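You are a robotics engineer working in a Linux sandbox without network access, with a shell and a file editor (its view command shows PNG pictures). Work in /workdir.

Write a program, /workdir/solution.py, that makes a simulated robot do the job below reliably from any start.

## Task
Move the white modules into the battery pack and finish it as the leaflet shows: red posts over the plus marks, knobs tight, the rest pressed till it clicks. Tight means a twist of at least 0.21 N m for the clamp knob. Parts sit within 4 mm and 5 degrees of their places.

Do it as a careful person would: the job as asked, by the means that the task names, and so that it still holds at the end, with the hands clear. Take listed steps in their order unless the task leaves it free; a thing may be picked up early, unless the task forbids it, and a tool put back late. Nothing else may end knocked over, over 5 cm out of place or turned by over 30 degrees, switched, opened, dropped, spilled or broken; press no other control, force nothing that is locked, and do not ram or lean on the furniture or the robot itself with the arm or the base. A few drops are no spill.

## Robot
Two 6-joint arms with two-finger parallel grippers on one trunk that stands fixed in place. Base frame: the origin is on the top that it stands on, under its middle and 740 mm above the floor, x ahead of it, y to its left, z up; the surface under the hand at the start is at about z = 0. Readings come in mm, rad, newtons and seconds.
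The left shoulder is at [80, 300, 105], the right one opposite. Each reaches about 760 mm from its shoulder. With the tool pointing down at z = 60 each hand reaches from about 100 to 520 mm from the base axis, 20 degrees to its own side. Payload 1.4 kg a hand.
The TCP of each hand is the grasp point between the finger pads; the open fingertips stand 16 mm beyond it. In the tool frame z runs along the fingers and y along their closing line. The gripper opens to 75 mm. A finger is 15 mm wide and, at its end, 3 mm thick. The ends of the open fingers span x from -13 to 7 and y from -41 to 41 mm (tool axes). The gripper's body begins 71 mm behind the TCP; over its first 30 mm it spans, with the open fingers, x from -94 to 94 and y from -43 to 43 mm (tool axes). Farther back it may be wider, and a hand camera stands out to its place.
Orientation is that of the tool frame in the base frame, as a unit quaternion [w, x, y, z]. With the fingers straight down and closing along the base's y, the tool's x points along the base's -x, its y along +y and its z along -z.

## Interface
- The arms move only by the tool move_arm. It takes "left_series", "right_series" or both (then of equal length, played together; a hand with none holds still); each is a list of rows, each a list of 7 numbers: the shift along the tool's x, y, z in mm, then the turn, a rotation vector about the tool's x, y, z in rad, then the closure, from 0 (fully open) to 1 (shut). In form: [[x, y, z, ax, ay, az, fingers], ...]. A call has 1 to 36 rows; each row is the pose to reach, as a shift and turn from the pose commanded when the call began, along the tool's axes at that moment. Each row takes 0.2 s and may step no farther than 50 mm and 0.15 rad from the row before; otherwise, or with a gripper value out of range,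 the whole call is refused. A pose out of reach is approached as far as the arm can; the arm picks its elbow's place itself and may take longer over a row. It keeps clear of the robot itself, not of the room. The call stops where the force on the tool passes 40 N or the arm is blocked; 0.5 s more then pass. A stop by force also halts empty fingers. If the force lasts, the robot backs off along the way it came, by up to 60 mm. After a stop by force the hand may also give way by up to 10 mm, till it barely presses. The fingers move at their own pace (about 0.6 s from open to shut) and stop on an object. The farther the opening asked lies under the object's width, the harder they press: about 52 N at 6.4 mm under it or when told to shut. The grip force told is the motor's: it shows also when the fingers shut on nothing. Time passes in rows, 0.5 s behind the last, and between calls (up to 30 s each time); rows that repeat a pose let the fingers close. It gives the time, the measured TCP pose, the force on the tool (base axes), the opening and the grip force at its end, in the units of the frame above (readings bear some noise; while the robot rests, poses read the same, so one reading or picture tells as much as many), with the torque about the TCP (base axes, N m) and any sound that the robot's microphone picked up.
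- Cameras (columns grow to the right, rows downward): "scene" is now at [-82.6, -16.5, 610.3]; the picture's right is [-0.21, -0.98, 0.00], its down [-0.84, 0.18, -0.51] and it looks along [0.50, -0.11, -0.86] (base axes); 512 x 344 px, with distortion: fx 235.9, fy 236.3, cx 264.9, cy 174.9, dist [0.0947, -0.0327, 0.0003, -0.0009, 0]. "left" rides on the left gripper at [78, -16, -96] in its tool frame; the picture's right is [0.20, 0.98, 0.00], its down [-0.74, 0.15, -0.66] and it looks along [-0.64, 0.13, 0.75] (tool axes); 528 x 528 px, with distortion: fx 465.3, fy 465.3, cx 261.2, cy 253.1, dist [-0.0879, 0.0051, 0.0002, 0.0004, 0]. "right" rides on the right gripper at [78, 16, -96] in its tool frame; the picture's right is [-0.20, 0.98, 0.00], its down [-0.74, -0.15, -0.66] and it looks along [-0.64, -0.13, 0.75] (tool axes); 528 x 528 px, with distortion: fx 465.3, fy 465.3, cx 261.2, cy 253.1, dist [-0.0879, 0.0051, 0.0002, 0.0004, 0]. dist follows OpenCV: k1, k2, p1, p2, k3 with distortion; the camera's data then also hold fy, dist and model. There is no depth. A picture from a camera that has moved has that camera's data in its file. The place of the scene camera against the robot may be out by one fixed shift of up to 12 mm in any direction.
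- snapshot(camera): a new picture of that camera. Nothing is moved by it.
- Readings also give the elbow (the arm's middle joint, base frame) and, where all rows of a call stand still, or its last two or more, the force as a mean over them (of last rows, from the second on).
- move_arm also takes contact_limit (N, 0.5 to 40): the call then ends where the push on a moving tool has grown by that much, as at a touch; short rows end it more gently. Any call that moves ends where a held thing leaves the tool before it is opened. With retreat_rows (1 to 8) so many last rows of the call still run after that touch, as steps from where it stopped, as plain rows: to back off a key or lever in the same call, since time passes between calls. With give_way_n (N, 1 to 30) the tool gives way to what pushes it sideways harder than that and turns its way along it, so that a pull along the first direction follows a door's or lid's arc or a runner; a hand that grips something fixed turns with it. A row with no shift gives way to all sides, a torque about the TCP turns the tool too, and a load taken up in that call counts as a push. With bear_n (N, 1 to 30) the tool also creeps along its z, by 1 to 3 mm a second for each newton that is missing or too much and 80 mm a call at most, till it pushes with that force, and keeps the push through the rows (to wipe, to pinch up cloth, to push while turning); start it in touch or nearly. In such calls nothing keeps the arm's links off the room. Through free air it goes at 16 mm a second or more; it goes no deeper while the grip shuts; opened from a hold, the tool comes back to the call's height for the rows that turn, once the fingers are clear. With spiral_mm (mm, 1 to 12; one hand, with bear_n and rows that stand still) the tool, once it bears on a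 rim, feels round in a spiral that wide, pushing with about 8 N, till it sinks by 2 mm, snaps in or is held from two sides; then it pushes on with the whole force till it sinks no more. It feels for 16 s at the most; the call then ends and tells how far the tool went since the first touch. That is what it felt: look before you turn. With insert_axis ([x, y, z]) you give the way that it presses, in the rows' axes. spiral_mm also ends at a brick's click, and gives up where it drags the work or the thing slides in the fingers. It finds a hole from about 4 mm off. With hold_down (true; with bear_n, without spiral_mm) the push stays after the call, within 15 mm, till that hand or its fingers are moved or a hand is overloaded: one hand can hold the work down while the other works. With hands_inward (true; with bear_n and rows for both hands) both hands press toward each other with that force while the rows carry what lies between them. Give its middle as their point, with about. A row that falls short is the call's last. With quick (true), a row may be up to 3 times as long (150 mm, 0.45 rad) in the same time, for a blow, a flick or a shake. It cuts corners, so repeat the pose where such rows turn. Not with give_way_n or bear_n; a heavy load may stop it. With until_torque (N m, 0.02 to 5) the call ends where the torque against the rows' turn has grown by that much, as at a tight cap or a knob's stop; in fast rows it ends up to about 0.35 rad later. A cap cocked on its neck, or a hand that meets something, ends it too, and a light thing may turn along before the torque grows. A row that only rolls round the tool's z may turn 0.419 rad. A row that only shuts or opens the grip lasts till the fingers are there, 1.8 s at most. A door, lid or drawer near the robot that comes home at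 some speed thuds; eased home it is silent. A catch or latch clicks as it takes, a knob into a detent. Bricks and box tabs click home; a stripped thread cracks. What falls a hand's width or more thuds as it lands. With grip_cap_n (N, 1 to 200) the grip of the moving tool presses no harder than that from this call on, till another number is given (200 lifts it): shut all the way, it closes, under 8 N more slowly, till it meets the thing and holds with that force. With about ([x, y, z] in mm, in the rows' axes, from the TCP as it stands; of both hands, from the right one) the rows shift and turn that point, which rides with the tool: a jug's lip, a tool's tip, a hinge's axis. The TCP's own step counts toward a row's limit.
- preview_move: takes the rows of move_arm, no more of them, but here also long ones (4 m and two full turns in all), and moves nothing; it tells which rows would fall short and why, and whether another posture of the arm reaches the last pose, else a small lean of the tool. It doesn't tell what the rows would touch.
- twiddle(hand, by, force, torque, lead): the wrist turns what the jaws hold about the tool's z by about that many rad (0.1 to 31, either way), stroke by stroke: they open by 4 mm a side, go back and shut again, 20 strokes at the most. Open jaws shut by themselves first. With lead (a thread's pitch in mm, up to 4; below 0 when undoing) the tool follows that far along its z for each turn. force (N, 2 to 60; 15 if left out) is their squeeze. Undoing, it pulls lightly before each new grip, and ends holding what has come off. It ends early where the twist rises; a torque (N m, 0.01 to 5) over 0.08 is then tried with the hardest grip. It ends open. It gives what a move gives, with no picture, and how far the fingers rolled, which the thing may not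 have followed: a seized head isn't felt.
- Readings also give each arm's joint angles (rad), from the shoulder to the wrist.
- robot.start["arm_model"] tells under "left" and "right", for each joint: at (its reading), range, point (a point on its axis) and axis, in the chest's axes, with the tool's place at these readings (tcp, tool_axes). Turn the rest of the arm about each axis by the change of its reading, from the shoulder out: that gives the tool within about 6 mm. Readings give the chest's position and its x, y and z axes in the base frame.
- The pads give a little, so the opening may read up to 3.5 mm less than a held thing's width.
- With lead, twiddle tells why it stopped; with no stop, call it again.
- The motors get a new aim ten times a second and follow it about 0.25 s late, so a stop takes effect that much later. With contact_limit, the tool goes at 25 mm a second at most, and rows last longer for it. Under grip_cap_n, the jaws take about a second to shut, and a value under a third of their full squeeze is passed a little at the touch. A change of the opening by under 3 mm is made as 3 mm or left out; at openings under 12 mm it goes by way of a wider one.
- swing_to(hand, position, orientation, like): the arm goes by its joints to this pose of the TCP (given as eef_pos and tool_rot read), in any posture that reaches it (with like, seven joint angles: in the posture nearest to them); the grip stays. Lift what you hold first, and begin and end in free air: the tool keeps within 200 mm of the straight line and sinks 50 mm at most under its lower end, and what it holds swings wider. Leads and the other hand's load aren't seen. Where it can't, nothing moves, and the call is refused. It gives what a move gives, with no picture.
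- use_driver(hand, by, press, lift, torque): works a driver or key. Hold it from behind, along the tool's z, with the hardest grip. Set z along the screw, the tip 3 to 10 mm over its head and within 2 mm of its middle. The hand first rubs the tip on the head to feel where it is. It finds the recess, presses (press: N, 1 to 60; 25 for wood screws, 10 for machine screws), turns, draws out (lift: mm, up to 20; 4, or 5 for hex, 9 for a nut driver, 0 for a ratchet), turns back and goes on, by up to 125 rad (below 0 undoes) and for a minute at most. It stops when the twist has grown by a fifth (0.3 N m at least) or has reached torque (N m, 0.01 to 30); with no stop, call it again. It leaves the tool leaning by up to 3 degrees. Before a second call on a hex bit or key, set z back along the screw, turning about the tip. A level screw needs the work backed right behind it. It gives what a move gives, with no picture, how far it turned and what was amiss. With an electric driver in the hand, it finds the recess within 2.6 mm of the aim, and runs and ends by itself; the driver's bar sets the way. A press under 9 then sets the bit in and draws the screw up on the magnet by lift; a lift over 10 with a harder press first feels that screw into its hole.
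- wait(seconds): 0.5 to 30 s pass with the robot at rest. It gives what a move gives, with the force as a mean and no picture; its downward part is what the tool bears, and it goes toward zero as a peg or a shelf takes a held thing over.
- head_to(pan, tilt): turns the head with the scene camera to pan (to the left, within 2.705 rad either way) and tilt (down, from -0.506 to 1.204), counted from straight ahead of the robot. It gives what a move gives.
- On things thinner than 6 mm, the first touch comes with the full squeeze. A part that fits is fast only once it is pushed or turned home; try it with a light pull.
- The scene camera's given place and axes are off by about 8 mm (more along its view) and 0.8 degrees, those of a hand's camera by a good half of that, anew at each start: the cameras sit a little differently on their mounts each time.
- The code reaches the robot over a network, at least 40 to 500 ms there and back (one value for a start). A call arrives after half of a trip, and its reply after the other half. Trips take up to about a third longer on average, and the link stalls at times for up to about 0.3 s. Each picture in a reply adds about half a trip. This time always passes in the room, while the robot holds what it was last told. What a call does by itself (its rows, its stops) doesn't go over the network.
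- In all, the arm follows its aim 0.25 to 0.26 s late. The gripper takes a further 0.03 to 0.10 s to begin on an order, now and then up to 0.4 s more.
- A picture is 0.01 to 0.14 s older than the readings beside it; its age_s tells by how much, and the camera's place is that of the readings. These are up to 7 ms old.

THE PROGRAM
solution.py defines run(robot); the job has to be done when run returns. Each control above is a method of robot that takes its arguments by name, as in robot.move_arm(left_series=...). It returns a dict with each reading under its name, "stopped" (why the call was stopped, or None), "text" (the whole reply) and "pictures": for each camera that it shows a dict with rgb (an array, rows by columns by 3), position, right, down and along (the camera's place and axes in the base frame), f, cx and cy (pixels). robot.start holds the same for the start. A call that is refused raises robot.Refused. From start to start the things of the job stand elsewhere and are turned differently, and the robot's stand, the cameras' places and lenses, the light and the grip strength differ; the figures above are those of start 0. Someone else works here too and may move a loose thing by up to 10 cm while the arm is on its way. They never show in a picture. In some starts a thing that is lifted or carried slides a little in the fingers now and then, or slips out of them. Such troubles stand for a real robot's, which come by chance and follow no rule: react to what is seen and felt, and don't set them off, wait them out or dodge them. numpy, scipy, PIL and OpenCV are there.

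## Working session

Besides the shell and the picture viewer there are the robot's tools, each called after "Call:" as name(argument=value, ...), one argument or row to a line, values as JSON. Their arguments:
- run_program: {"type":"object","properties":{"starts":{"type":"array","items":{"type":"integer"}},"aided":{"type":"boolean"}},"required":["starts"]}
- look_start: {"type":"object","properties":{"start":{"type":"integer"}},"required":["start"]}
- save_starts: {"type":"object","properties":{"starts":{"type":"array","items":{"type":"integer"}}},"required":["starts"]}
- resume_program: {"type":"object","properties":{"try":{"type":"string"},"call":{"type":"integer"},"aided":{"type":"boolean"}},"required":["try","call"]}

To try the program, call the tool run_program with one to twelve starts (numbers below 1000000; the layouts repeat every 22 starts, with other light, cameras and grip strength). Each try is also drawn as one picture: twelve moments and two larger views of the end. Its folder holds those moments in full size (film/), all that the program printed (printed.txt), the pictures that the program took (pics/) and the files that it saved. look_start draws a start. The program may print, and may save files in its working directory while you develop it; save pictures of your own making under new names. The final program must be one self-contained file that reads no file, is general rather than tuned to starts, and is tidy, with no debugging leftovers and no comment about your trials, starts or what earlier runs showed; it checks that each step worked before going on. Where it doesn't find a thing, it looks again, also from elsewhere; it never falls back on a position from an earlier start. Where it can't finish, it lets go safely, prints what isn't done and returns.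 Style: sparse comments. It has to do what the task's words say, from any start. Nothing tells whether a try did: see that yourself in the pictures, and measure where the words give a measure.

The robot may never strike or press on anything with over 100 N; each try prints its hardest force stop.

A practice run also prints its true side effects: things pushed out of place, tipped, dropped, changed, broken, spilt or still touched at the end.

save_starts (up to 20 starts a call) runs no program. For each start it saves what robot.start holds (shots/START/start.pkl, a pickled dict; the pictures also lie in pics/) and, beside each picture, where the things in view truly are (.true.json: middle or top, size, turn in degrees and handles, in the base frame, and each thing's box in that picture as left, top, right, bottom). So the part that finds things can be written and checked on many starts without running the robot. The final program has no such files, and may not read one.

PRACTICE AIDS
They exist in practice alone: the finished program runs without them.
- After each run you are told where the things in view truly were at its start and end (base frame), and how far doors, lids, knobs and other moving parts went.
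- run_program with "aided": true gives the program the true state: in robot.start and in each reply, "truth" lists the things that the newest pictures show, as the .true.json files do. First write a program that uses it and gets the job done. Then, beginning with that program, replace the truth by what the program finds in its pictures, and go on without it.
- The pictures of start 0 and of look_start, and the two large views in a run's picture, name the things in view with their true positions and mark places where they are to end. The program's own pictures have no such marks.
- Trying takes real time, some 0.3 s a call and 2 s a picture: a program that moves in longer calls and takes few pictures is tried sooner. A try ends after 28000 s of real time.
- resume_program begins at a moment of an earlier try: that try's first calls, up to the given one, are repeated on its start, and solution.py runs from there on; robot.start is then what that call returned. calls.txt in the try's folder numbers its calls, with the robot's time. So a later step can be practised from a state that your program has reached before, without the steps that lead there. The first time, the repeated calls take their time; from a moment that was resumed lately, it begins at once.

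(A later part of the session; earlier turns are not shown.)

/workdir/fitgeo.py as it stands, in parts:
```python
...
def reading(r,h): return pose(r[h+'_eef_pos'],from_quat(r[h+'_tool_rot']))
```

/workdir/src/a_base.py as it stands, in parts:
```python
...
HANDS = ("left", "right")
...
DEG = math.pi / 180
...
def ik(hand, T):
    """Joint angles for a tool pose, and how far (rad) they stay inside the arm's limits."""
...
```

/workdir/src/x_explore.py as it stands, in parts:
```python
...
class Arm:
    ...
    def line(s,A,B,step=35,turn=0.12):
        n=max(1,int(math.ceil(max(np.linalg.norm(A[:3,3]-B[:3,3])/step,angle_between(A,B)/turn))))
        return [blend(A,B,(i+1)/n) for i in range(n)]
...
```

```bash
cd /workdir; export OMP_NUM_THREADS=1 OPENBLAS_NUM_THREADS=1; cat > t9.py <<'E'
exec(open('t8.py').read().split("def links")[0])
im=np.full((6*130,1500,3),255,np.uint8)
col=0
for s in (3,5,10,17):
  for h in HANDS:
    O=[o for o in K if o['s']==s and o['h']==h]
    E=np.array([(o['qc']-o['q6'])/DEG for o in O]);G=np.array([o['g'] for o in O])
    print(s,h,'max',E.max(0),'min',E.min(0))
    for j in range(6):
        cv2.line(im,(0,j*130+65),(1500,j*130+65),(200,200,200))
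        cv2.line(im,(col*187,0),(col*187,800),(0,0,0))
        for e,g in zip(E[:,j],G[:,j]):
            cv2.circle(im,(int(col*187+93+85*g/max(1e-6,np.abs(G[:,j]).max())),int(j*130+65-e*30)),2,(0,0,255),-1)
    col+=1
cv2.imwrite('v/m.png',im)
st,calls=pickle.load(open(f'runs/005_start3/log.pkl','rb'))
for i,(n,kw,r,note) in enumerate(calls):
    if n=='wait' and i<75:
        a=calls[i-1][2];h='left';print((ik(h,reading(r,h))[0]-ik(h,reading(a,h))[0])/DEG,r['left_mean force'],r['left_torque'])
E
python3 t9.py
```

```text
3 left max [0.73 1.67 1.49 1.7  1.32 1.39] min [-0.44 -1.03 -1.96 -1.57 -1.07 -1.36]
3 right max [0.41 1.56 1.75 1.31 1.19 1.16] min [-0.54 -1.83 -1.36 -1.64 -1.31 -1.09]
5 left max [0.71 1.28 1.28 1.43 1.22 1.69] min [-0.49 -0.63 -1.62 -1.64 -1.05 -0.95]
5 right max [0.77 1.46 1.06 1.2  1.19 1.25] min [-0.74 -0.88 -1.47 -1.21 -1.18 -1.25]
10 left max [0.53 1.52 1.28 1.12 1.27 0.9 ] min [-0.55 -0.83 -1.03 -1.69 -1.44 -0.91]
10 right max [0.55 1.61 1.25 1.29 1.17 1.25] min [-0.62 -1.3  -1.14 -1.43 -1.4  -0.96]
17 left max [0.39 1.27 1.56 1.45 1.4  0.85] min [-0.59 -0.98 -1.45 -1.91 -1.43 -0.98]
17 right max [0.43 1.88 1.19 1.79 1.31 1.08] min [-0.41 -0.96 -2.19 -1.63 -1.18 -0.94]
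[ 0.    0.04 -0.07  0.03  0.    0.  ] [-3.1, 4.9, -4.15] [-0.1, -0.01, -0.06]
[ 0.   -0.    0.03 -0.02  0.    0.  ] [-2.22, 0.98, -0.34] [-0.01, -0.06, 0.06]
[ 0.   -0.    0.02 -0.02  0.    0.  ] [0.43, -0.55, 2.46] [0.04, 0.12, 0.05]
[ 0.03  0.03 -0.07  0.04  0.    0.03] [-1.57, -1.06, -3.18] [-0.12, -0.06, 0.06]
[-0.04 -0.06  0.02 -0.07 -0.06 -0.04] [-3.6, 2.88, -2.8] [-0.02, 0.01, -0.04]
[ 0.28 -0.1   0.15 -0.17  0.04  0.36] [2.02, -1.08, 1.94] [0.04, 0.1, 0.06]
[-0.    0.13 -0.13  0.16  0.01 -0.  ] [0.66, 0.41, 2.15] [0.0, 0.11, -0.09]
[-0.04  0.24 -0.33  0.31 -0.06 -0.04] [-2.59, 5.24, -3.36] [-0.09, 0.01, -0.02]
[-0.03  0.09 -0.05  0.06 -0.13 -0.04] [1.14, -3.07, 1.69] [0.05, 0.09, 0.05]
[ 0.   -0.    0.02 -0.02  0.    0.  ] [1.83, -0.8, 2.13] [0.12, 0.03, -0.01]
[-0.01  0.03 -0.07  0.04 -0.   -0.01] [-3.33, 5.87, -3.89] [-0.08, 0.0, -0.08]
[-0.01 -0.01  0.02 -0.    0.   -0.01] [2.13, -2.48, 1.01] [0.01, 0.07, 0.06]
[-0.07  0.08 -0.04  0.05 -0.12 -0.18] [-0.3, -0.93, 0.52] [0.06, -0.06, -0.02]
[ 0.07 -0.02  0.04 -0.04  0.11  0.07] [-0.32, -0.68, 2.13] [0.1, 0.02, 0.03]
[ 0.05 -0.    0.01  0.01  0.13  0.03] [1.62, -2.67, 1.68] [0.04, 0.02, 0.09]
```

View /workdir/v/m.png

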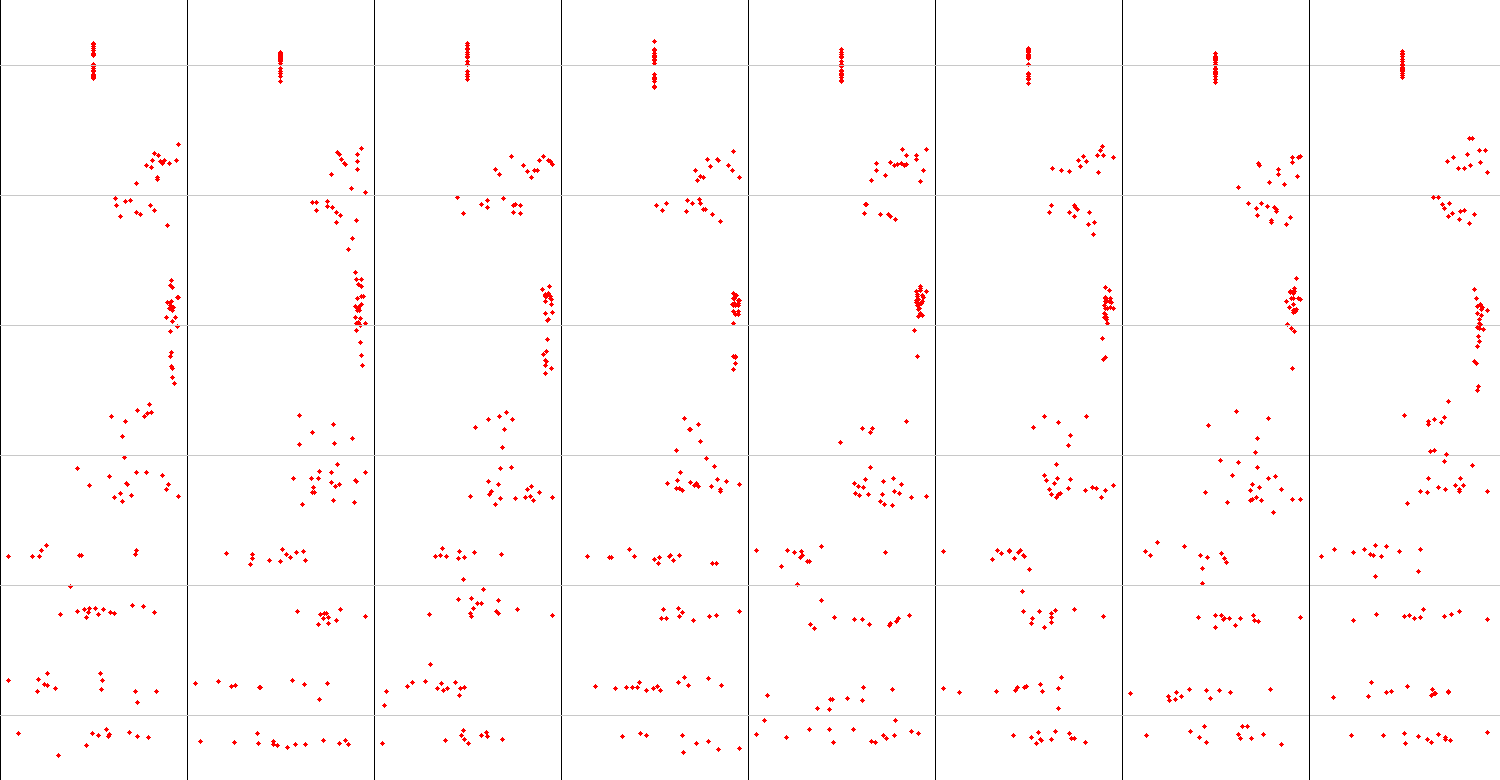

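```bash
cd /workdir && ls -la . src runs && cat src/a_base.py
```

```text
.:
total 1052
drwxr-xr-x  8 agent agent   4096 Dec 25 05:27 .
drwxr-xr-x 22 root  root    4096 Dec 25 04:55 ..
-rw-r--r--  1 agent agent    689 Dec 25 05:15 crop.py
-rw-r--r--  1 agent agent    398 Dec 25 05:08 dev.py
-rw-r--r--  1 agent agent   4477 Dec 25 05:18 fitgeo.py
-rw-r--r--  1 agent agent 958382 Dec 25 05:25 kin.pkl
-rw-r--r--  1 agent agent    775 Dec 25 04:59 kin0.py
-rw-r--r--  1 agent agent    767 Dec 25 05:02 mont.py
-rw-r--r--  1 agent agent   6773 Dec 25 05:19 mounts.pkl
drwxr-xr-x  2 agent agent   4096 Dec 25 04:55 pics
drwxr-xr-x 10 agent agent   4096 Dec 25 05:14 runs
drwxr-xr-x 22 agent agent   4096 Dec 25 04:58 shots
-rw-r--r--  1 agent agent   8835 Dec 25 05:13 solution.py
drwxr-xr-x  2 agent agent   4096 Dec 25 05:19 src
drwxr-xr-x  3 agent agent   4096 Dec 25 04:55 start0
-rw-r--r--  1 agent agent    871 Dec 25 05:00 t1.py
-rw-r--r--  1 agent agent    846 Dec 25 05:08 t2.py
-rw-r--r--  1 agent agent    383 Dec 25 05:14 t3.py
-rw-r--r--  1 agent agent   1570 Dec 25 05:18 t4.py
-rw-r--r--  1 agent agent   3652 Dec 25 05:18 t5.py
-rw-r--r--  1 agent agent   3175 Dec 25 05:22 t6.py
-rw-r--r--  1 agent agent    575 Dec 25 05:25 t7.py
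-rw-r--r--  1 agent agent   2648 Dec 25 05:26 t8.py
-rw-r--r--  1 agent agent    900 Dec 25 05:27 t9.py
drwxr-xr-x  2 agent agent   4096 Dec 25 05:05 v

runs:
total 40
drwxr-xr-x 10 agent agent 4096 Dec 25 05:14 .
drwxr-xr-x  8 agent agent 4096 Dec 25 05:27 ..
drwxr-xr-x  3 agent agent 4096 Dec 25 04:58 002_start1
drwxr-xr-x  4 agent agent 4096 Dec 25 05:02 003_start0
drwxr-xr-x  4 agent agent 4096 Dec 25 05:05 004_start0
drwxr-xr-x  4 agent agent 4096 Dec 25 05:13 005_start10
drwxr-xr-x  4 agent agent 4096 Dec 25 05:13 005_start17
drwxr-xr-x  4 agent agent 4096 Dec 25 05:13 005_start3
drwxr-xr-x  4 agent agent 4096 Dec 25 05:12 005_start5
drwxr-xr-x  4 agent agent 4096 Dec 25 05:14 006_start5

src:
total 44
drwxr-xr-x 2 agent agent  4096 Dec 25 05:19 .
drwxr-xr-x 8 agent agent  4096 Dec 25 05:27 ..
-rw-r--r-- 1 agent agent  4055 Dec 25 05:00 a_base.py
-rw-r--r-- 1 agent agent  6259 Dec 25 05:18 b_shapes.py
-rw-r--r-- 1 agent agent   608 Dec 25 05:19 c_models.py
-rw-r--r-- 1 agent agent 10181 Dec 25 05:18 d_view.py
-rw-r--r-- 1 agent agent  4015 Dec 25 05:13 x_explore.py
-rw-r--r-- 1 agent agent   765 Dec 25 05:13 x_run.py
import math
import numpy as np
import cv2
from scipy.spatial.transform import Rotation

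HANDS = ("left", "right")
SIDE = {"left": 1.0, "right": -1.0}
DEG = math.pi / 180


def rot(v):
    return cv2.Rodrigues(np.asarray(v, float).reshape(3, 1))[0]


def rotvec(R):
    return Rotation.from_matrix(R).as_rotvec()


def rx(a):
    c, s = math.cos(a), math.sin(a)
    return np.array([[1, 0, 0], [0, c, -s], [0, s, c]])


def ry(a):
    c, s = math.cos(a), math.sin(a)
    return np.array([[c, 0, s], [0, 1, 0], [-s, 0, c]])


def rz(a):
    c, s = math.cos(a), math.sin(a)
    return np.array([[c, -s, 0], [s, c, 0], [0, 0, 1]])


def pose(p=(0, 0, 0), R=None):
    T = np.eye(4)
    T[:3, 3] = p
    if R is not None:
        T[:3, :3] = R
    return T


def flat(x, y, yaw, z=0.0):
    return pose((x, y, z), rz(yaw))


def inv(T):
    return pose(-T[:3, :3].T @ T[:3, 3], T[:3, :3].T)


def apply(T, P):
    return np.asarray(P, float) @ T[:3, :3].T + T[:3, 3]


def shifted(T, d):
    return pose(T[:3, 3] + d, T[:3, :3])


def yaw_of(T):
    return math.atan2(T[1, 0] - T[0, 1], T[0, 0] + T[1, 1])


def wrap(a, period=2 * math.pi):
    return (a + period / 2) % period - period / 2


def unit(v):
    v = np.asarray(v, float)
    return v / (np.linalg.norm(v) + 1e-12)


def angle_between(A, B):
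    return math.acos(min(1.0, max(-1.0, (np.trace(A[:3, :3].T @ B[:3, :3]) - 1) / 2)))


def blend(A, B, s):
    return pose(A[:3, 3] + s * (B[:3, 3] - A[:3, 3]), A[:3, :3] @ rot(s * rotvec(A[:3, :3].T @ B[:3, :3])))


def from_quat(q):
    return Rotation.from_quat([q[1], q[2], q[3], q[0]]).as_matrix()


def to_quat(R):
    x, y, z, w = Rotation.from_matrix(R).as_quat()
    return [float(w), float(x), float(y), float(z)]


# Arm kinematics. Joints: pan, shoulder, elbow, wrist pitch, wrist yaw, roll; signs as for the right arm.

UPPER, FORE, FORE_BEND, WRIST = 264.0, math.hypot(245, 60), math.atan2(60, 245), 74.0
TOOL = np.array([44.0, 0.0, 166.3])
Q_LOW = np.array([-2.58, -1.535, 0.035, -1.535, -1.535, -2.059])
Q_HIGH = np.array([2.58, 2.059, 3.054, 1.535, 1.535, 2.059])


def arm_foot(hand):
    return np.array([60.0, 300.0 * SIDE[hand], 0.0])


def joints_of(hand, read):
    s = -SIDE[hand]
    return np.array([s * read[0], read[1], read[3], read[4], s * (read[5] - math.pi / 2), s * read[6]])


def joints_as_read(hand, q):
    s = -SIDE[hand]
    return [float(v) for v in (s * q[0], q[1], 0, q[2], q[3], s * q[4] + math.pi / 2, s * q[5])]


def chain(hand, q):
    """The frames of the six joints and of the tool."""
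    steps = (pose(arm_foot(hand) + (0, 0, 105), rz(q[0])), pose((20, 0, 0), ry(q[1])), pose((0, 0, UPPER), ry(q[2])),
             pose((-60, 0, 245), ry(q[3])), pose((0, 0, WRIST), rx(q[4])), pose((0, 0, 0), rz(q[5])), pose(TOOL))
    frames, T = [], np.eye(4)
    for step in steps:
        T = T @ step
        frames.append(T)
    return frames


def fk(hand, q):
    return chain(hand, q)[-1]


def ik(hand, T):
    """Joint angles for a tool pose, and how far (rad) they stay inside the arm's limits."""
    R = T[:3, :3]
    w = T[:3, 3] - R @ TOOL - arm_foot(hand)
    pan = math.atan2(w[1], w[0])
    M = rz(-pan) @ R
    pitch = math.atan2(M[0, 2], M[2, 2]) % (2 * math.pi)
    r = math.hypot(w[0], w[1]) - 20 - WRIST * math.sin(pitch)
    h = w[2] - 105 - WRIST * math.cos(pitch)
    c = (r * r + h * h - UPPER ** 2 - FORE ** 2) / (2 * UPPER * FORE)
    bend = math.acos(min(1.0, max(-1.0, c)))
    shoulder = math.atan2(r, h) - math.atan2(FORE * math.sin(bend), UPPER + FORE * math.cos(bend))
    elbow = bend + FORE_BEND
    q = np.array([pan, shoulder, elbow, pitch - shoulder - elbow,
                  -math.asin(min(1.0, max(-1.0, M[1, 2]))), math.atan2(M[1, 0], M[1, 1])])
    stretch = 0.5 * (bend - 0.3) if c < 1 else -0.15 - (c - 1)
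    return q, min(float(np.min(q - Q_LOW)), float(np.min(Q_HIGH - q)), stretch)


def down(yaw, lean=0.0):
    """Tool axes for fingers pointing down, the camera behind them looking toward yaw, the tips leaning that way."""
    return rz(yaw) @ ry(math.pi - lean)
```

```bash
cd /workdir && cat src/b_shapes.py src/c_models.py src/d_view.py
```

```text
# Shapes: unions of convex solids, each lofted through rings of corners.

# name: hue (deg), its half width, least and most saturation, least and most brightness (the table's is 1)
COLOURS = {
    "any": (0, 180, 0, 9, 0, 9),
    "table": (140, 12, 0.25, 0.75, 0.4, 1.7),
    "sky": (160, 10, 0.45, 2.5, 0.6, 2.0),
    "orange": (-45, 17, 0.55, 2.5, 0.45, 1.8),
    "red": (8, 14, 0.5, 2.5, 0.35, 1.6),
    "green": (-150, 22, 0.4, 2.5, 0.25, 1.4),
    "brass": (-80, 14, 0.35, 2.0, 0.4, 1.9),
    "copper": (-42, 22, 0.2, 1.4, 0.4, 1.9),
    "white": (0, 180, 0, 0.16, 0.95, 3.0),
    "steel": (0, 180, 0, 0.2, 0.65, 3.0),
    "shiny": (0, 180, 0, 0.25, 0.25, 3.0),
    "dark": (0, 180, 0, 0.24, 0.0, 0.8),
}
COLOUR_NAMES = list(COLOURS)
ANY, TABLE = 0, 1


class Solid:
    def __init__(self, rings, colour, rims=True, ribs=True, edges=True, bulk=True):
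        """rims, ribs: whether the creases along and across the rings show; bulk: whether things can run into it."""
        rings = np.asarray(rings, float)
        m, n = rings.shape[:2]
        self.corners = rings.reshape(-1, 3)
        self.colour, self.bulk = COLOUR_NAMES.index(colour), bulk
        k = np.arange(n)
        nxt = (k + 1) % n
        sides = np.cross(rings[1:, nxt] - rings[:-1], rings[1:] - rings[:-1, nxt]).reshape(-1, 3)
        ends = [np.cross(r, r[nxt]).sum(0) for r in (rings[0], rings[-1])]
        normals = np.vstack([sides, ends])
        normals /= np.linalg.norm(normals, axis=1, keepdims=True)
        on = np.vstack([rings[:-1].reshape(-1, 3), rings[0, 0], rings[-1, 0]])
        normals *= np.sign(np.sum(normals * (on - self.corners.mean(0)), axis=1, keepdims=True))
        self.planes = np.column_stack([normals, np.sum(normals * on, axis=1)])
        low, top, rows = (m - 1) * n, (m - 1) * n + 1, []
        thin = np.linalg.norm(rings[-1, 0] - rings[0, 0]) < 0.2
        for j in range(m - 1 if thin else 0, m):
            rows += [(j * n + i, j * n + nxt[i], (j - 1) * n + i if j else low, j * n + i if j < m - 1 else top, rims)
                     for i in k]
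        for j in range(0 if thin else m - 1):
            rows += [(j * n + i, (j + 1) * n + i, j * n + (i - 1) % n, j * n + i, ribs) for i in k]
        self.edges = np.array(rows if edges else [], int).reshape(-1, 5)

    def moved(self, T):
        self.corners = apply(T, self.corners)
        normals = self.planes[:, :3] @ T[:3, :3].T
        self.planes = np.column_stack([normals, self.planes[:, 3] + normals @ T[:3, 3]])
        return self


def oblong(x0, x1, y0, y1, z, cut=0.0):
    if cut:
        return [(x0 + cut, y0, z), (x1 - cut, y0, z), (x1, y0 + cut, z), (x1, y1 - cut, z),
                (x1 - cut, y1, z), (x0 + cut, y1, z), (x0, y1 - cut, z), (x0, y0 + cut, z)]
    return [(x0, y0, z), (x1, y0, z), (x1, y1, z), (x0, y1, z)]


def box(x, y, hx, hy, z0, z1, colour, bevel=0.0, **kw):
    rings = [oblong(x - hx, x + hx, y - hy, y + hy, z) for z in (z0, z1 - bevel)]
    if bevel:
        rings.append(oblong(x - hx + bevel, x + hx - bevel, y - hy + bevel, y + hy - bevel, z1))
    return Solid(rings, colour, **kw)


def pillow(x, y, hx, hy, z0, z1, colour, radius, **kw):
    c = 0.586 * radius
    rings = [oblong(x - hx + i, x + hx - i, y - hy + i, y + hy - i, z, c - 0.586 * i)
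             for z, i in ((z0, c), (z0 + c, 0), (z1 - c, 0), (z1, c))]
    return Solid(rings, colour, rims=False, ribs=False, **kw)


def turned(x, y, profile, colour, n=16, **kw):
    a = np.arange(n) * 2 * math.pi / n
    grow = 1.0 if n < 12 else 2 / (1 + math.cos(math.pi / n))
    rings = [np.column_stack([x + grow * r * np.cos(a), y + grow * r * np.sin(a), z + 0 * a]) for r, z in profile]
    return Solid(rings, colour, **{"ribs": False, **kw})


def mark(x, y, hx, hy, z, colour):
    return box(x, y, hx, hy, z - 0.05, z + 0.05, colour, bulk=False)


def dot(x, y, r, z, colour):
    return turned(x, y, ((r, z - 0.05), (r, z + 0.05)), colour, bulk=False)


def socket(x, y, hx, hy, wall, z0, z1, colour, bevel=1.5):
    walls = []
    for s in (-1, 1):
        for outer, inner in (((x + s * hx, y, 0, hy), (-s * wall, 0)), ((x, y + s * hy, hx, 0), (0, -s * wall))):
            cx, cy, ax, ay = outer
            rings = []
            for z, part in ((z0, 1.0), (z1 - bevel, 1.0), (z1, 1 - bevel / wall)):
                xs = sorted((cx - ax, cx + ax + part * inner[0]))
                ys = sorted((cy - ay, cy + ay + part * inner[1]))
                rings.append(oblong(*xs, *ys, z))
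            walls.append(Solid(rings, colour))
    return walls


class Shape:
    def __init__(self, solids):
        self.solids = solids
        corner_at = np.cumsum([0] + [len(s.corners) for s in solids])
        face_at = np.cumsum([0] + [len(s.planes) for s in solids])
        self.corners = np.vstack([s.corners for s in solids])
        self.planes = np.vstack([s.planes for s in solids])
        self.solid_of_face = np.repeat(np.arange(len(solids)), np.diff(face_at))
        self.edges = np.vstack([s.edges + (c, c, f, f, 0) for s, c, f in zip(solids, corner_at, face_at)])
        self.colours = np.array([s.colour for s in solids])
        self.low, self.high = self.corners.min(0), self.corners.max(0)
        self.middle = (self.low + self.high) / 2
        self.radius = float(np.linalg.norm(self.corners - self.middle, axis=1).max())

    def cast(self, eye, rays):
        """For rays from eye (shape's frame): the inverse depth of the first hit, 0 for a miss, and its solid."""
        den = self.planes[:, 3] - self.planes[:, :3] @ eye
        den[np.abs(den) < 1e-3] = 1e-3
        slopes = (self.planes[:, :3] / den[:, None]).astype(np.float32)
        rays = rays.astype(np.float32)
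        front = den < 0
        ids, first = np.unique(self.solid_of_face[front], return_index=True)
        back = ~front & np.isin(self.solid_of_face, ids)
        if not len(ids):
            return np.zeros(len(rays)), np.zeros(len(rays), int)
        enter = np.minimum.reduceat(slopes[front] @ rays.T, first)
        leave = np.maximum.reduceat(slopes[back] @ rays.T, np.unique(self.solid_of_face[back], return_index=True)[1])
        enter[enter < np.maximum(leave, 0)] = 0
        best = enter.argmax(0)
        return enter[best, np.arange(len(rays))], ids[best]


# The gripper, in the tool's frame: height, least and greatest x, inner and outer face of a finger.

FINGER = ((16.0, -5.7, 6.0, 0.0, 2.9), (-11.4, -30.3, 6.2, 0.85, 7.7), (-52.0, -53.5, 6.3, 2.0, 24.5),
          (-71.0, -94.0, 8.0, 2.0, 25.0))


def gripper_shape(gap):
    solids = [box(-42, 0, 54, 75, -100, -63, "dark", edges=False)]
    for s in (-1, 1):
        rings = [oblong(x0, x1, *sorted((s * (gap / 2 + i), s * (gap / 2 + o))), z) for z, x0, x1, i, o in FINGER]
        solids += [Solid(rings[k:k + 2], "dark", rims=False, ribs=False, edges=k < 2) for k in range(3)]
    return Shape(solids)


# Pictures, and the edges that a shape shows in them.

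TABLE_RGB = np.array([88.0, 125.0, 170.0])


def lookup(img, uv):
    uv = np.asarray(uv, np.float32)
    grid = uv.reshape(-1, 2)
    pad = -len(grid) % 256
    grid = np.vstack([grid, np.zeros((pad + 256 * (not len(grid)), 2), np.float32)]).reshape(-1, 256, 2)
    out = cv2.remap(img, grid, None, cv2.INTER_LINEAR, borderMode=cv2.BORDER_REPLICATE)
    return out.reshape(-1, *img.shape[2:])[:uv.size // 2].reshape(*uv.shape[:-1], *img.shape[2:])


def table_colour(rgb):
    """The median colour of the blue top and the share of the picture that it fills."""
    c = rgb[::4, ::4].reshape(-1, 3).astype(float) + 10
    u, v = np.log(c[:, 0] / c[:, 1]), np.log(c[:, 2] / c[:, 1])
    blue = (v - u > 0.33) & (u > -0.75) & (u < -0.08) & (v > 0.05) & (c[:, 1] > 55)
    return (np.median(c[blue], axis=0) - 10, blue.mean()) if blue.sum() > 50 else (TABLE_RGB, 0.0)


class View:
    def __init__(self, picture, table=None):
        rgb = np.ascontiguousarray(picture["rgb"], np.uint8)
        self.h, self.w = rgb.shape[:2]
        self.f = np.array([picture["f"], picture.get("fy", picture["f"])], float)
        self.c = np.array([picture["cx"], picture["cy"]], float)
        self.K = np.array([[self.f[0], 0, self.c[0]], [0, self.f[1], self.c[1]], [0, 0, 1]])
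        dist = np.asarray(picture.get("dist", np.zeros(5)), float)
        mx, my = cv2.initUndistortRectifyMap(self.K, dist, None, self.K, (self.w, self.h), cv2.CV_32FC1)
        self.valid = ((mx > 1) & (my > 1) & (mx < self.w - 2) & (my < self.h - 2)).astype(np.float32)
        self.valid[[0, 1, -2, -1]] = self.valid[:, [0, 1, -2, -1]] = 0
        gain = (TABLE_RGB / (table_colour(rgb)[0] if table is None else table)).astype(np.float32)
        self.rgb = cv2.remap(rgb.astype(np.float32), mx, my, cv2.INTER_CUBIC, borderMode=cv2.BORDER_REPLICATE) * gain
        c = np.maximum(cv2.GaussianBlur(self.rgb, (0, 0), 0.6), 0) + 10
        u, v = np.log(c[..., 0] / c[..., 1]), np.log(c[..., 2] / c[..., 1])
        burnt = cv2.remap(rgb.min(2), mx, my, cv2.INTER_LINEAR) > 235
        self.hue, self.sat = np.degrees(np.arctan2(v, u)), np.where(burnt, 0, np.hypot(u, v))
        self.light = np.log(c.mean(2) / (TABLE_RGB.mean() + 10))
        axes = np.column_stack([picture["right"], picture["down"], picture["along"]])
        left, _, right = np.linalg.svd(axes)
        self.told = pose(picture["position"], left @ right)
        self.maps = {}

    def like(self, colour):
        """How well each pixel fits a colour, from 0 to 1."""
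        colour = COLOUR_NAMES[colour] if not isinstance(colour, str) else colour
        if colour not in self.maps:
            hue, spread, s0, s1, l0, l1 = COLOURS[colour]
            off = np.maximum(np.abs((self.hue - hue + 180) % 360 - 180) - spread, 0) / 8
            pale = np.maximum(np.maximum(s0 - self.sat, self.sat - s1), 0) / (0.05 + 0.12 * s0)
            dim = np.maximum(np.maximum(math.log(l0 + 0.01) - self.light, self.light - math.log(l1)), 0) / 0.16
            self.maps[colour] = np.exp(-0.5 * (off ** 2 + pale ** 2 + dim ** 2)).astype(np.float32)
        return self.maps[colour]

    def likes(self, colours, uv):
        out = np.ones(uv.shape[:-1], np.float32)
        for c in np.unique(colours):
            if c != ANY:
                out[colours == c] = lookup(self.like(c), uv[colours == c])
        return out

    def project(self, P):
        return P[..., :2] / np.maximum(P[..., 2:], 1.0) * self.f + self.c

    def rays(self, uv):
        uv = np.asarray(uv, float)
        return np.concatenate([(uv - self.c) / self.f, np.ones(uv.shape[:-1] + (1,))], -1)

    def on_level(self, camera, uv, z):
        d = self.rays(uv) @ camera[:3, :3].T
        return camera[:3, 3] + d * ((z - camera[2, 3]) / np.minimum(d[..., 2:], -0.02))


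def cast(rays, camera, scene):
    """Inverse depth, colour and index of what rays (camera's frame) hit in scene, a list of (shape, pose)."""
    near = np.maximum(-(rays @ camera[2, :3]) / max(camera[2, 3], 1.0), 0)
    colour = np.where(near > 1 / 1100, TABLE, ANY)
    which = np.full(len(rays), -1)
    lengths = np.linalg.norm(rays, axis=1)
    for k, (shape, T) in enumerate(scene):
        M = inv(T) @ camera
        to = (shape.middle - M[:3, 3]) @ M[:3, :3]
        gap = to @ to - shape.radius ** 2
        rows = np.flatnonzero(rays @ to > math.sqrt(gap) * lengths) if gap > 0 else np.arange(len(rays))
        if len(rows):
            w, solid = shape.cast(M[:3, 3], rays[rows] @ M[:3, :3].T)
            hit = w > near[rows]
            rows = rows[hit]
            near[rows], colour[rows], which[rows] = w[hit], shape.colours[solid[hit]], k
    return near, colour, which


class Edges:
    """Points on the edges that scene[index] shows, with their normals in the picture and the colours beside them."""

    def __init__(self, view, camera, scene, index, step=4.0, most=700, border=0):
        shape, T = scene[index]
        M = inv(camera) @ T
        front = shape.planes[:, :3] @ inv(M)[:3, 3] > shape.planes[:, 3]
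        a, b, f1, f2, crease = shape.edges.T
        P = apply(M, shape.corners)
        ids = np.flatnonzero(((front[f1] != front[f2]) | (front[f1] & (crease > 0))) & (np.maximum(P[a, 2], P[b, 2]) > 30))
        A, B = P[a[ids]], P[b[ids]]
        span = np.linalg.norm(view.f * (B - A)[:, :2] - (view.project((A + B) / 2) - view.c) * (B - A)[:, 2:], axis=1)
        count = span / np.maximum((A + B)[:, 2] / 2, 30) / step
        count = np.where(count > 0.35, np.clip(np.round(count), 1, 300), 0).astype(int)
        edge = np.repeat(ids, count)
        t = (np.arange(count.sum()) - np.repeat(np.cumsum(count) - count, count) + 0.5) / np.repeat(count, count)
        along = P[b[edge]] - P[a[edge]]
        Q = P[a[edge]] + t[:, None] * along
        uv = view.project(Q)
        d = view.project(Q + 1e-3 * along) - uv
        normal = np.column_stack([-d[:, 1], d[:, 0]]) / (np.linalg.norm(d, axis=1, keepdims=True) + 1e-12)
        keep = (Q[:, 2] > 30) & (uv.min(1) > -border) & (uv[:, 0] < view.w + border) & (uv[:, 1] < view.h + border)
        keep = np.flatnonzero(keep if border else keep & (lookup(view.valid, uv) > 0.99))
        edge, t, Q, uv, normal = edge[keep], t[keep], Q[keep], uv[keep], normal[keep]

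        reach = np.array([0, -0.7, 0.7, -2.2, 2.2])[:, None, None]
        near, colour, which = (v.reshape(5, -1) for v in cast(view.rays(uv + reach * normal).reshape(-1, 3), camera, scene))
        own = 1 / Q[:, 2]
        kink = np.abs(near[1] + near[2] - 2 * own) * view.f[0] / (0.7 * own)
        keep = (near[0] < 1 / (Q[:, 2] - 0.3)) & ((which[1] == index) | (which[2] == index))
        keep &= (near[3:].max(0) < 1 / (Q[:, 2] - 4)) | np.all((which[3:] == index) | (near[3:] < own), axis=0)
        keep &= (colour[1] != colour[2]) | (kink > 0.5)
        keep &= (colour[3] != colour[4]) | (colour[1] == colour[2])
        keep &= (colour[1] == colour[3]) & (colour[2] == colour[4])
        keep = np.flatnonzero(keep)
        self.thinned = max(1.0, len(keep) / most)
        keep = keep[(np.arange(min(most, len(keep))) * self.thinned).astype(int)]
        self.edge, self.t, self.uv, self.normal = edge[keep], t[keep], uv[keep], normal[keep]
        self.points = apply(inv(M), Q[keep])
        self.left, self.right = colour[3, keep], colour[4, keep]
        self.telling = self.left != self.right

    def __len__(self):
        return len(self.t)

    def search(self, view, reach, keep=3):
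        """The likeliest places of each edge along its normal, and how well they fit."""
        s = np.arange(-reach - 3, reach + 3.1, 0.5)
        line = self.uv[:, None] + s[None, :, None] * self.normal[:, None]
        aside = 1.2 * self.normal[:, None, ::-1] * (1, -1)
        rgb = (lookup(view.rgb, line) + lookup(view.rgb, line + aside) + lookup(view.rgb, line - aside)) / 3
        grad = np.linalg.norm(rgb[:, 7:-1 - 2] + rgb[:, 6:-2 - 2] - rgb[:, 4:-4 - 2] - rgb[:, 3:-5 - 2], axis=2) / 3
        line, s = line[:, 5:-5], s[6:-6]
        level = rgb[:, 6:-6].mean(2)
        before, here, after = grad[:, :-2], grad[:, 1:-1], grad[:, 2:]
        line = line[:, 1:-1]
        off = 2.5 * self.normal[:, None]
        score = (view.likes(self.left, line - off) + 0.02) * (view.likes(self.right, line + off) + 0.02)
        floor = (2.5 + 0.04 * level) ** 2
        score = score * here ** 2 / (here ** 2 + floor * np.where(self.telling, 4, 1)[:, None])
        score *= (here >= before) & (here > after) & (lookup(view.valid, line) > 0.99)
        place = s + 0.25 * np.clip((after - before) / np.maximum(2 * here - before - after, 1e-6), -1, 1)
        best = np.argsort(-score, axis=1)[:, :keep]
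        self.found, self.score = np.take_along_axis(place, best, 1), np.take_along_axis(score, best, 1)
        self.score[~self.telling] *= 0.5
        return self

    def errors(self, view, M, sigma):
        """The points in the camera's frame at pose M, how far each lies off its found edge, and its weight."""
        Q = apply(M, self.points)
        r = self.found - np.sum((view.project(Q) - self.uv) * self.normal, axis=1)[:, None]
        w = self.score * np.exp(-0.5 * (r / sigma) ** 2)
        total = w.sum(1)
        return Q, (w * r).sum(1) / (total + 1e-9), total / (total + 0.15)

    def jacobian(self, view, Q):
        """Derivatives of the errors by a shift and a turn of the points, in the camera's frame."""
        g = self.normal * view.f / Q[:, 2:]
        g = np.column_stack([g, -np.sum(g * Q[:, :2], axis=1) / Q[:, 2]])
        return np.hstack([g, np.cross(Q, g)])

    def agreement(self, view, uv, gap=2.5):
        """How well the colours beside the edges fit if these stand at uv (edges by guesses by 2), for each guess."""
        k = self.telling
        off = gap * self.normal[k][:, None]
        fit = view.likes(self.left[k], uv[k] - off) * view.likes(self.right[k], uv[k] + off)
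        swapped = view.likes(self.left[k], uv[k] + off) * view.likes(self.right[k], uv[k] - off)
        inside = lookup(view.valid, uv[k])
        return ((fit - 0.7 * swapped * fit) * inside).sum(0) / (0.5 * inside.sum(0) + 0.5 * k.sum() + 1e-6)
```

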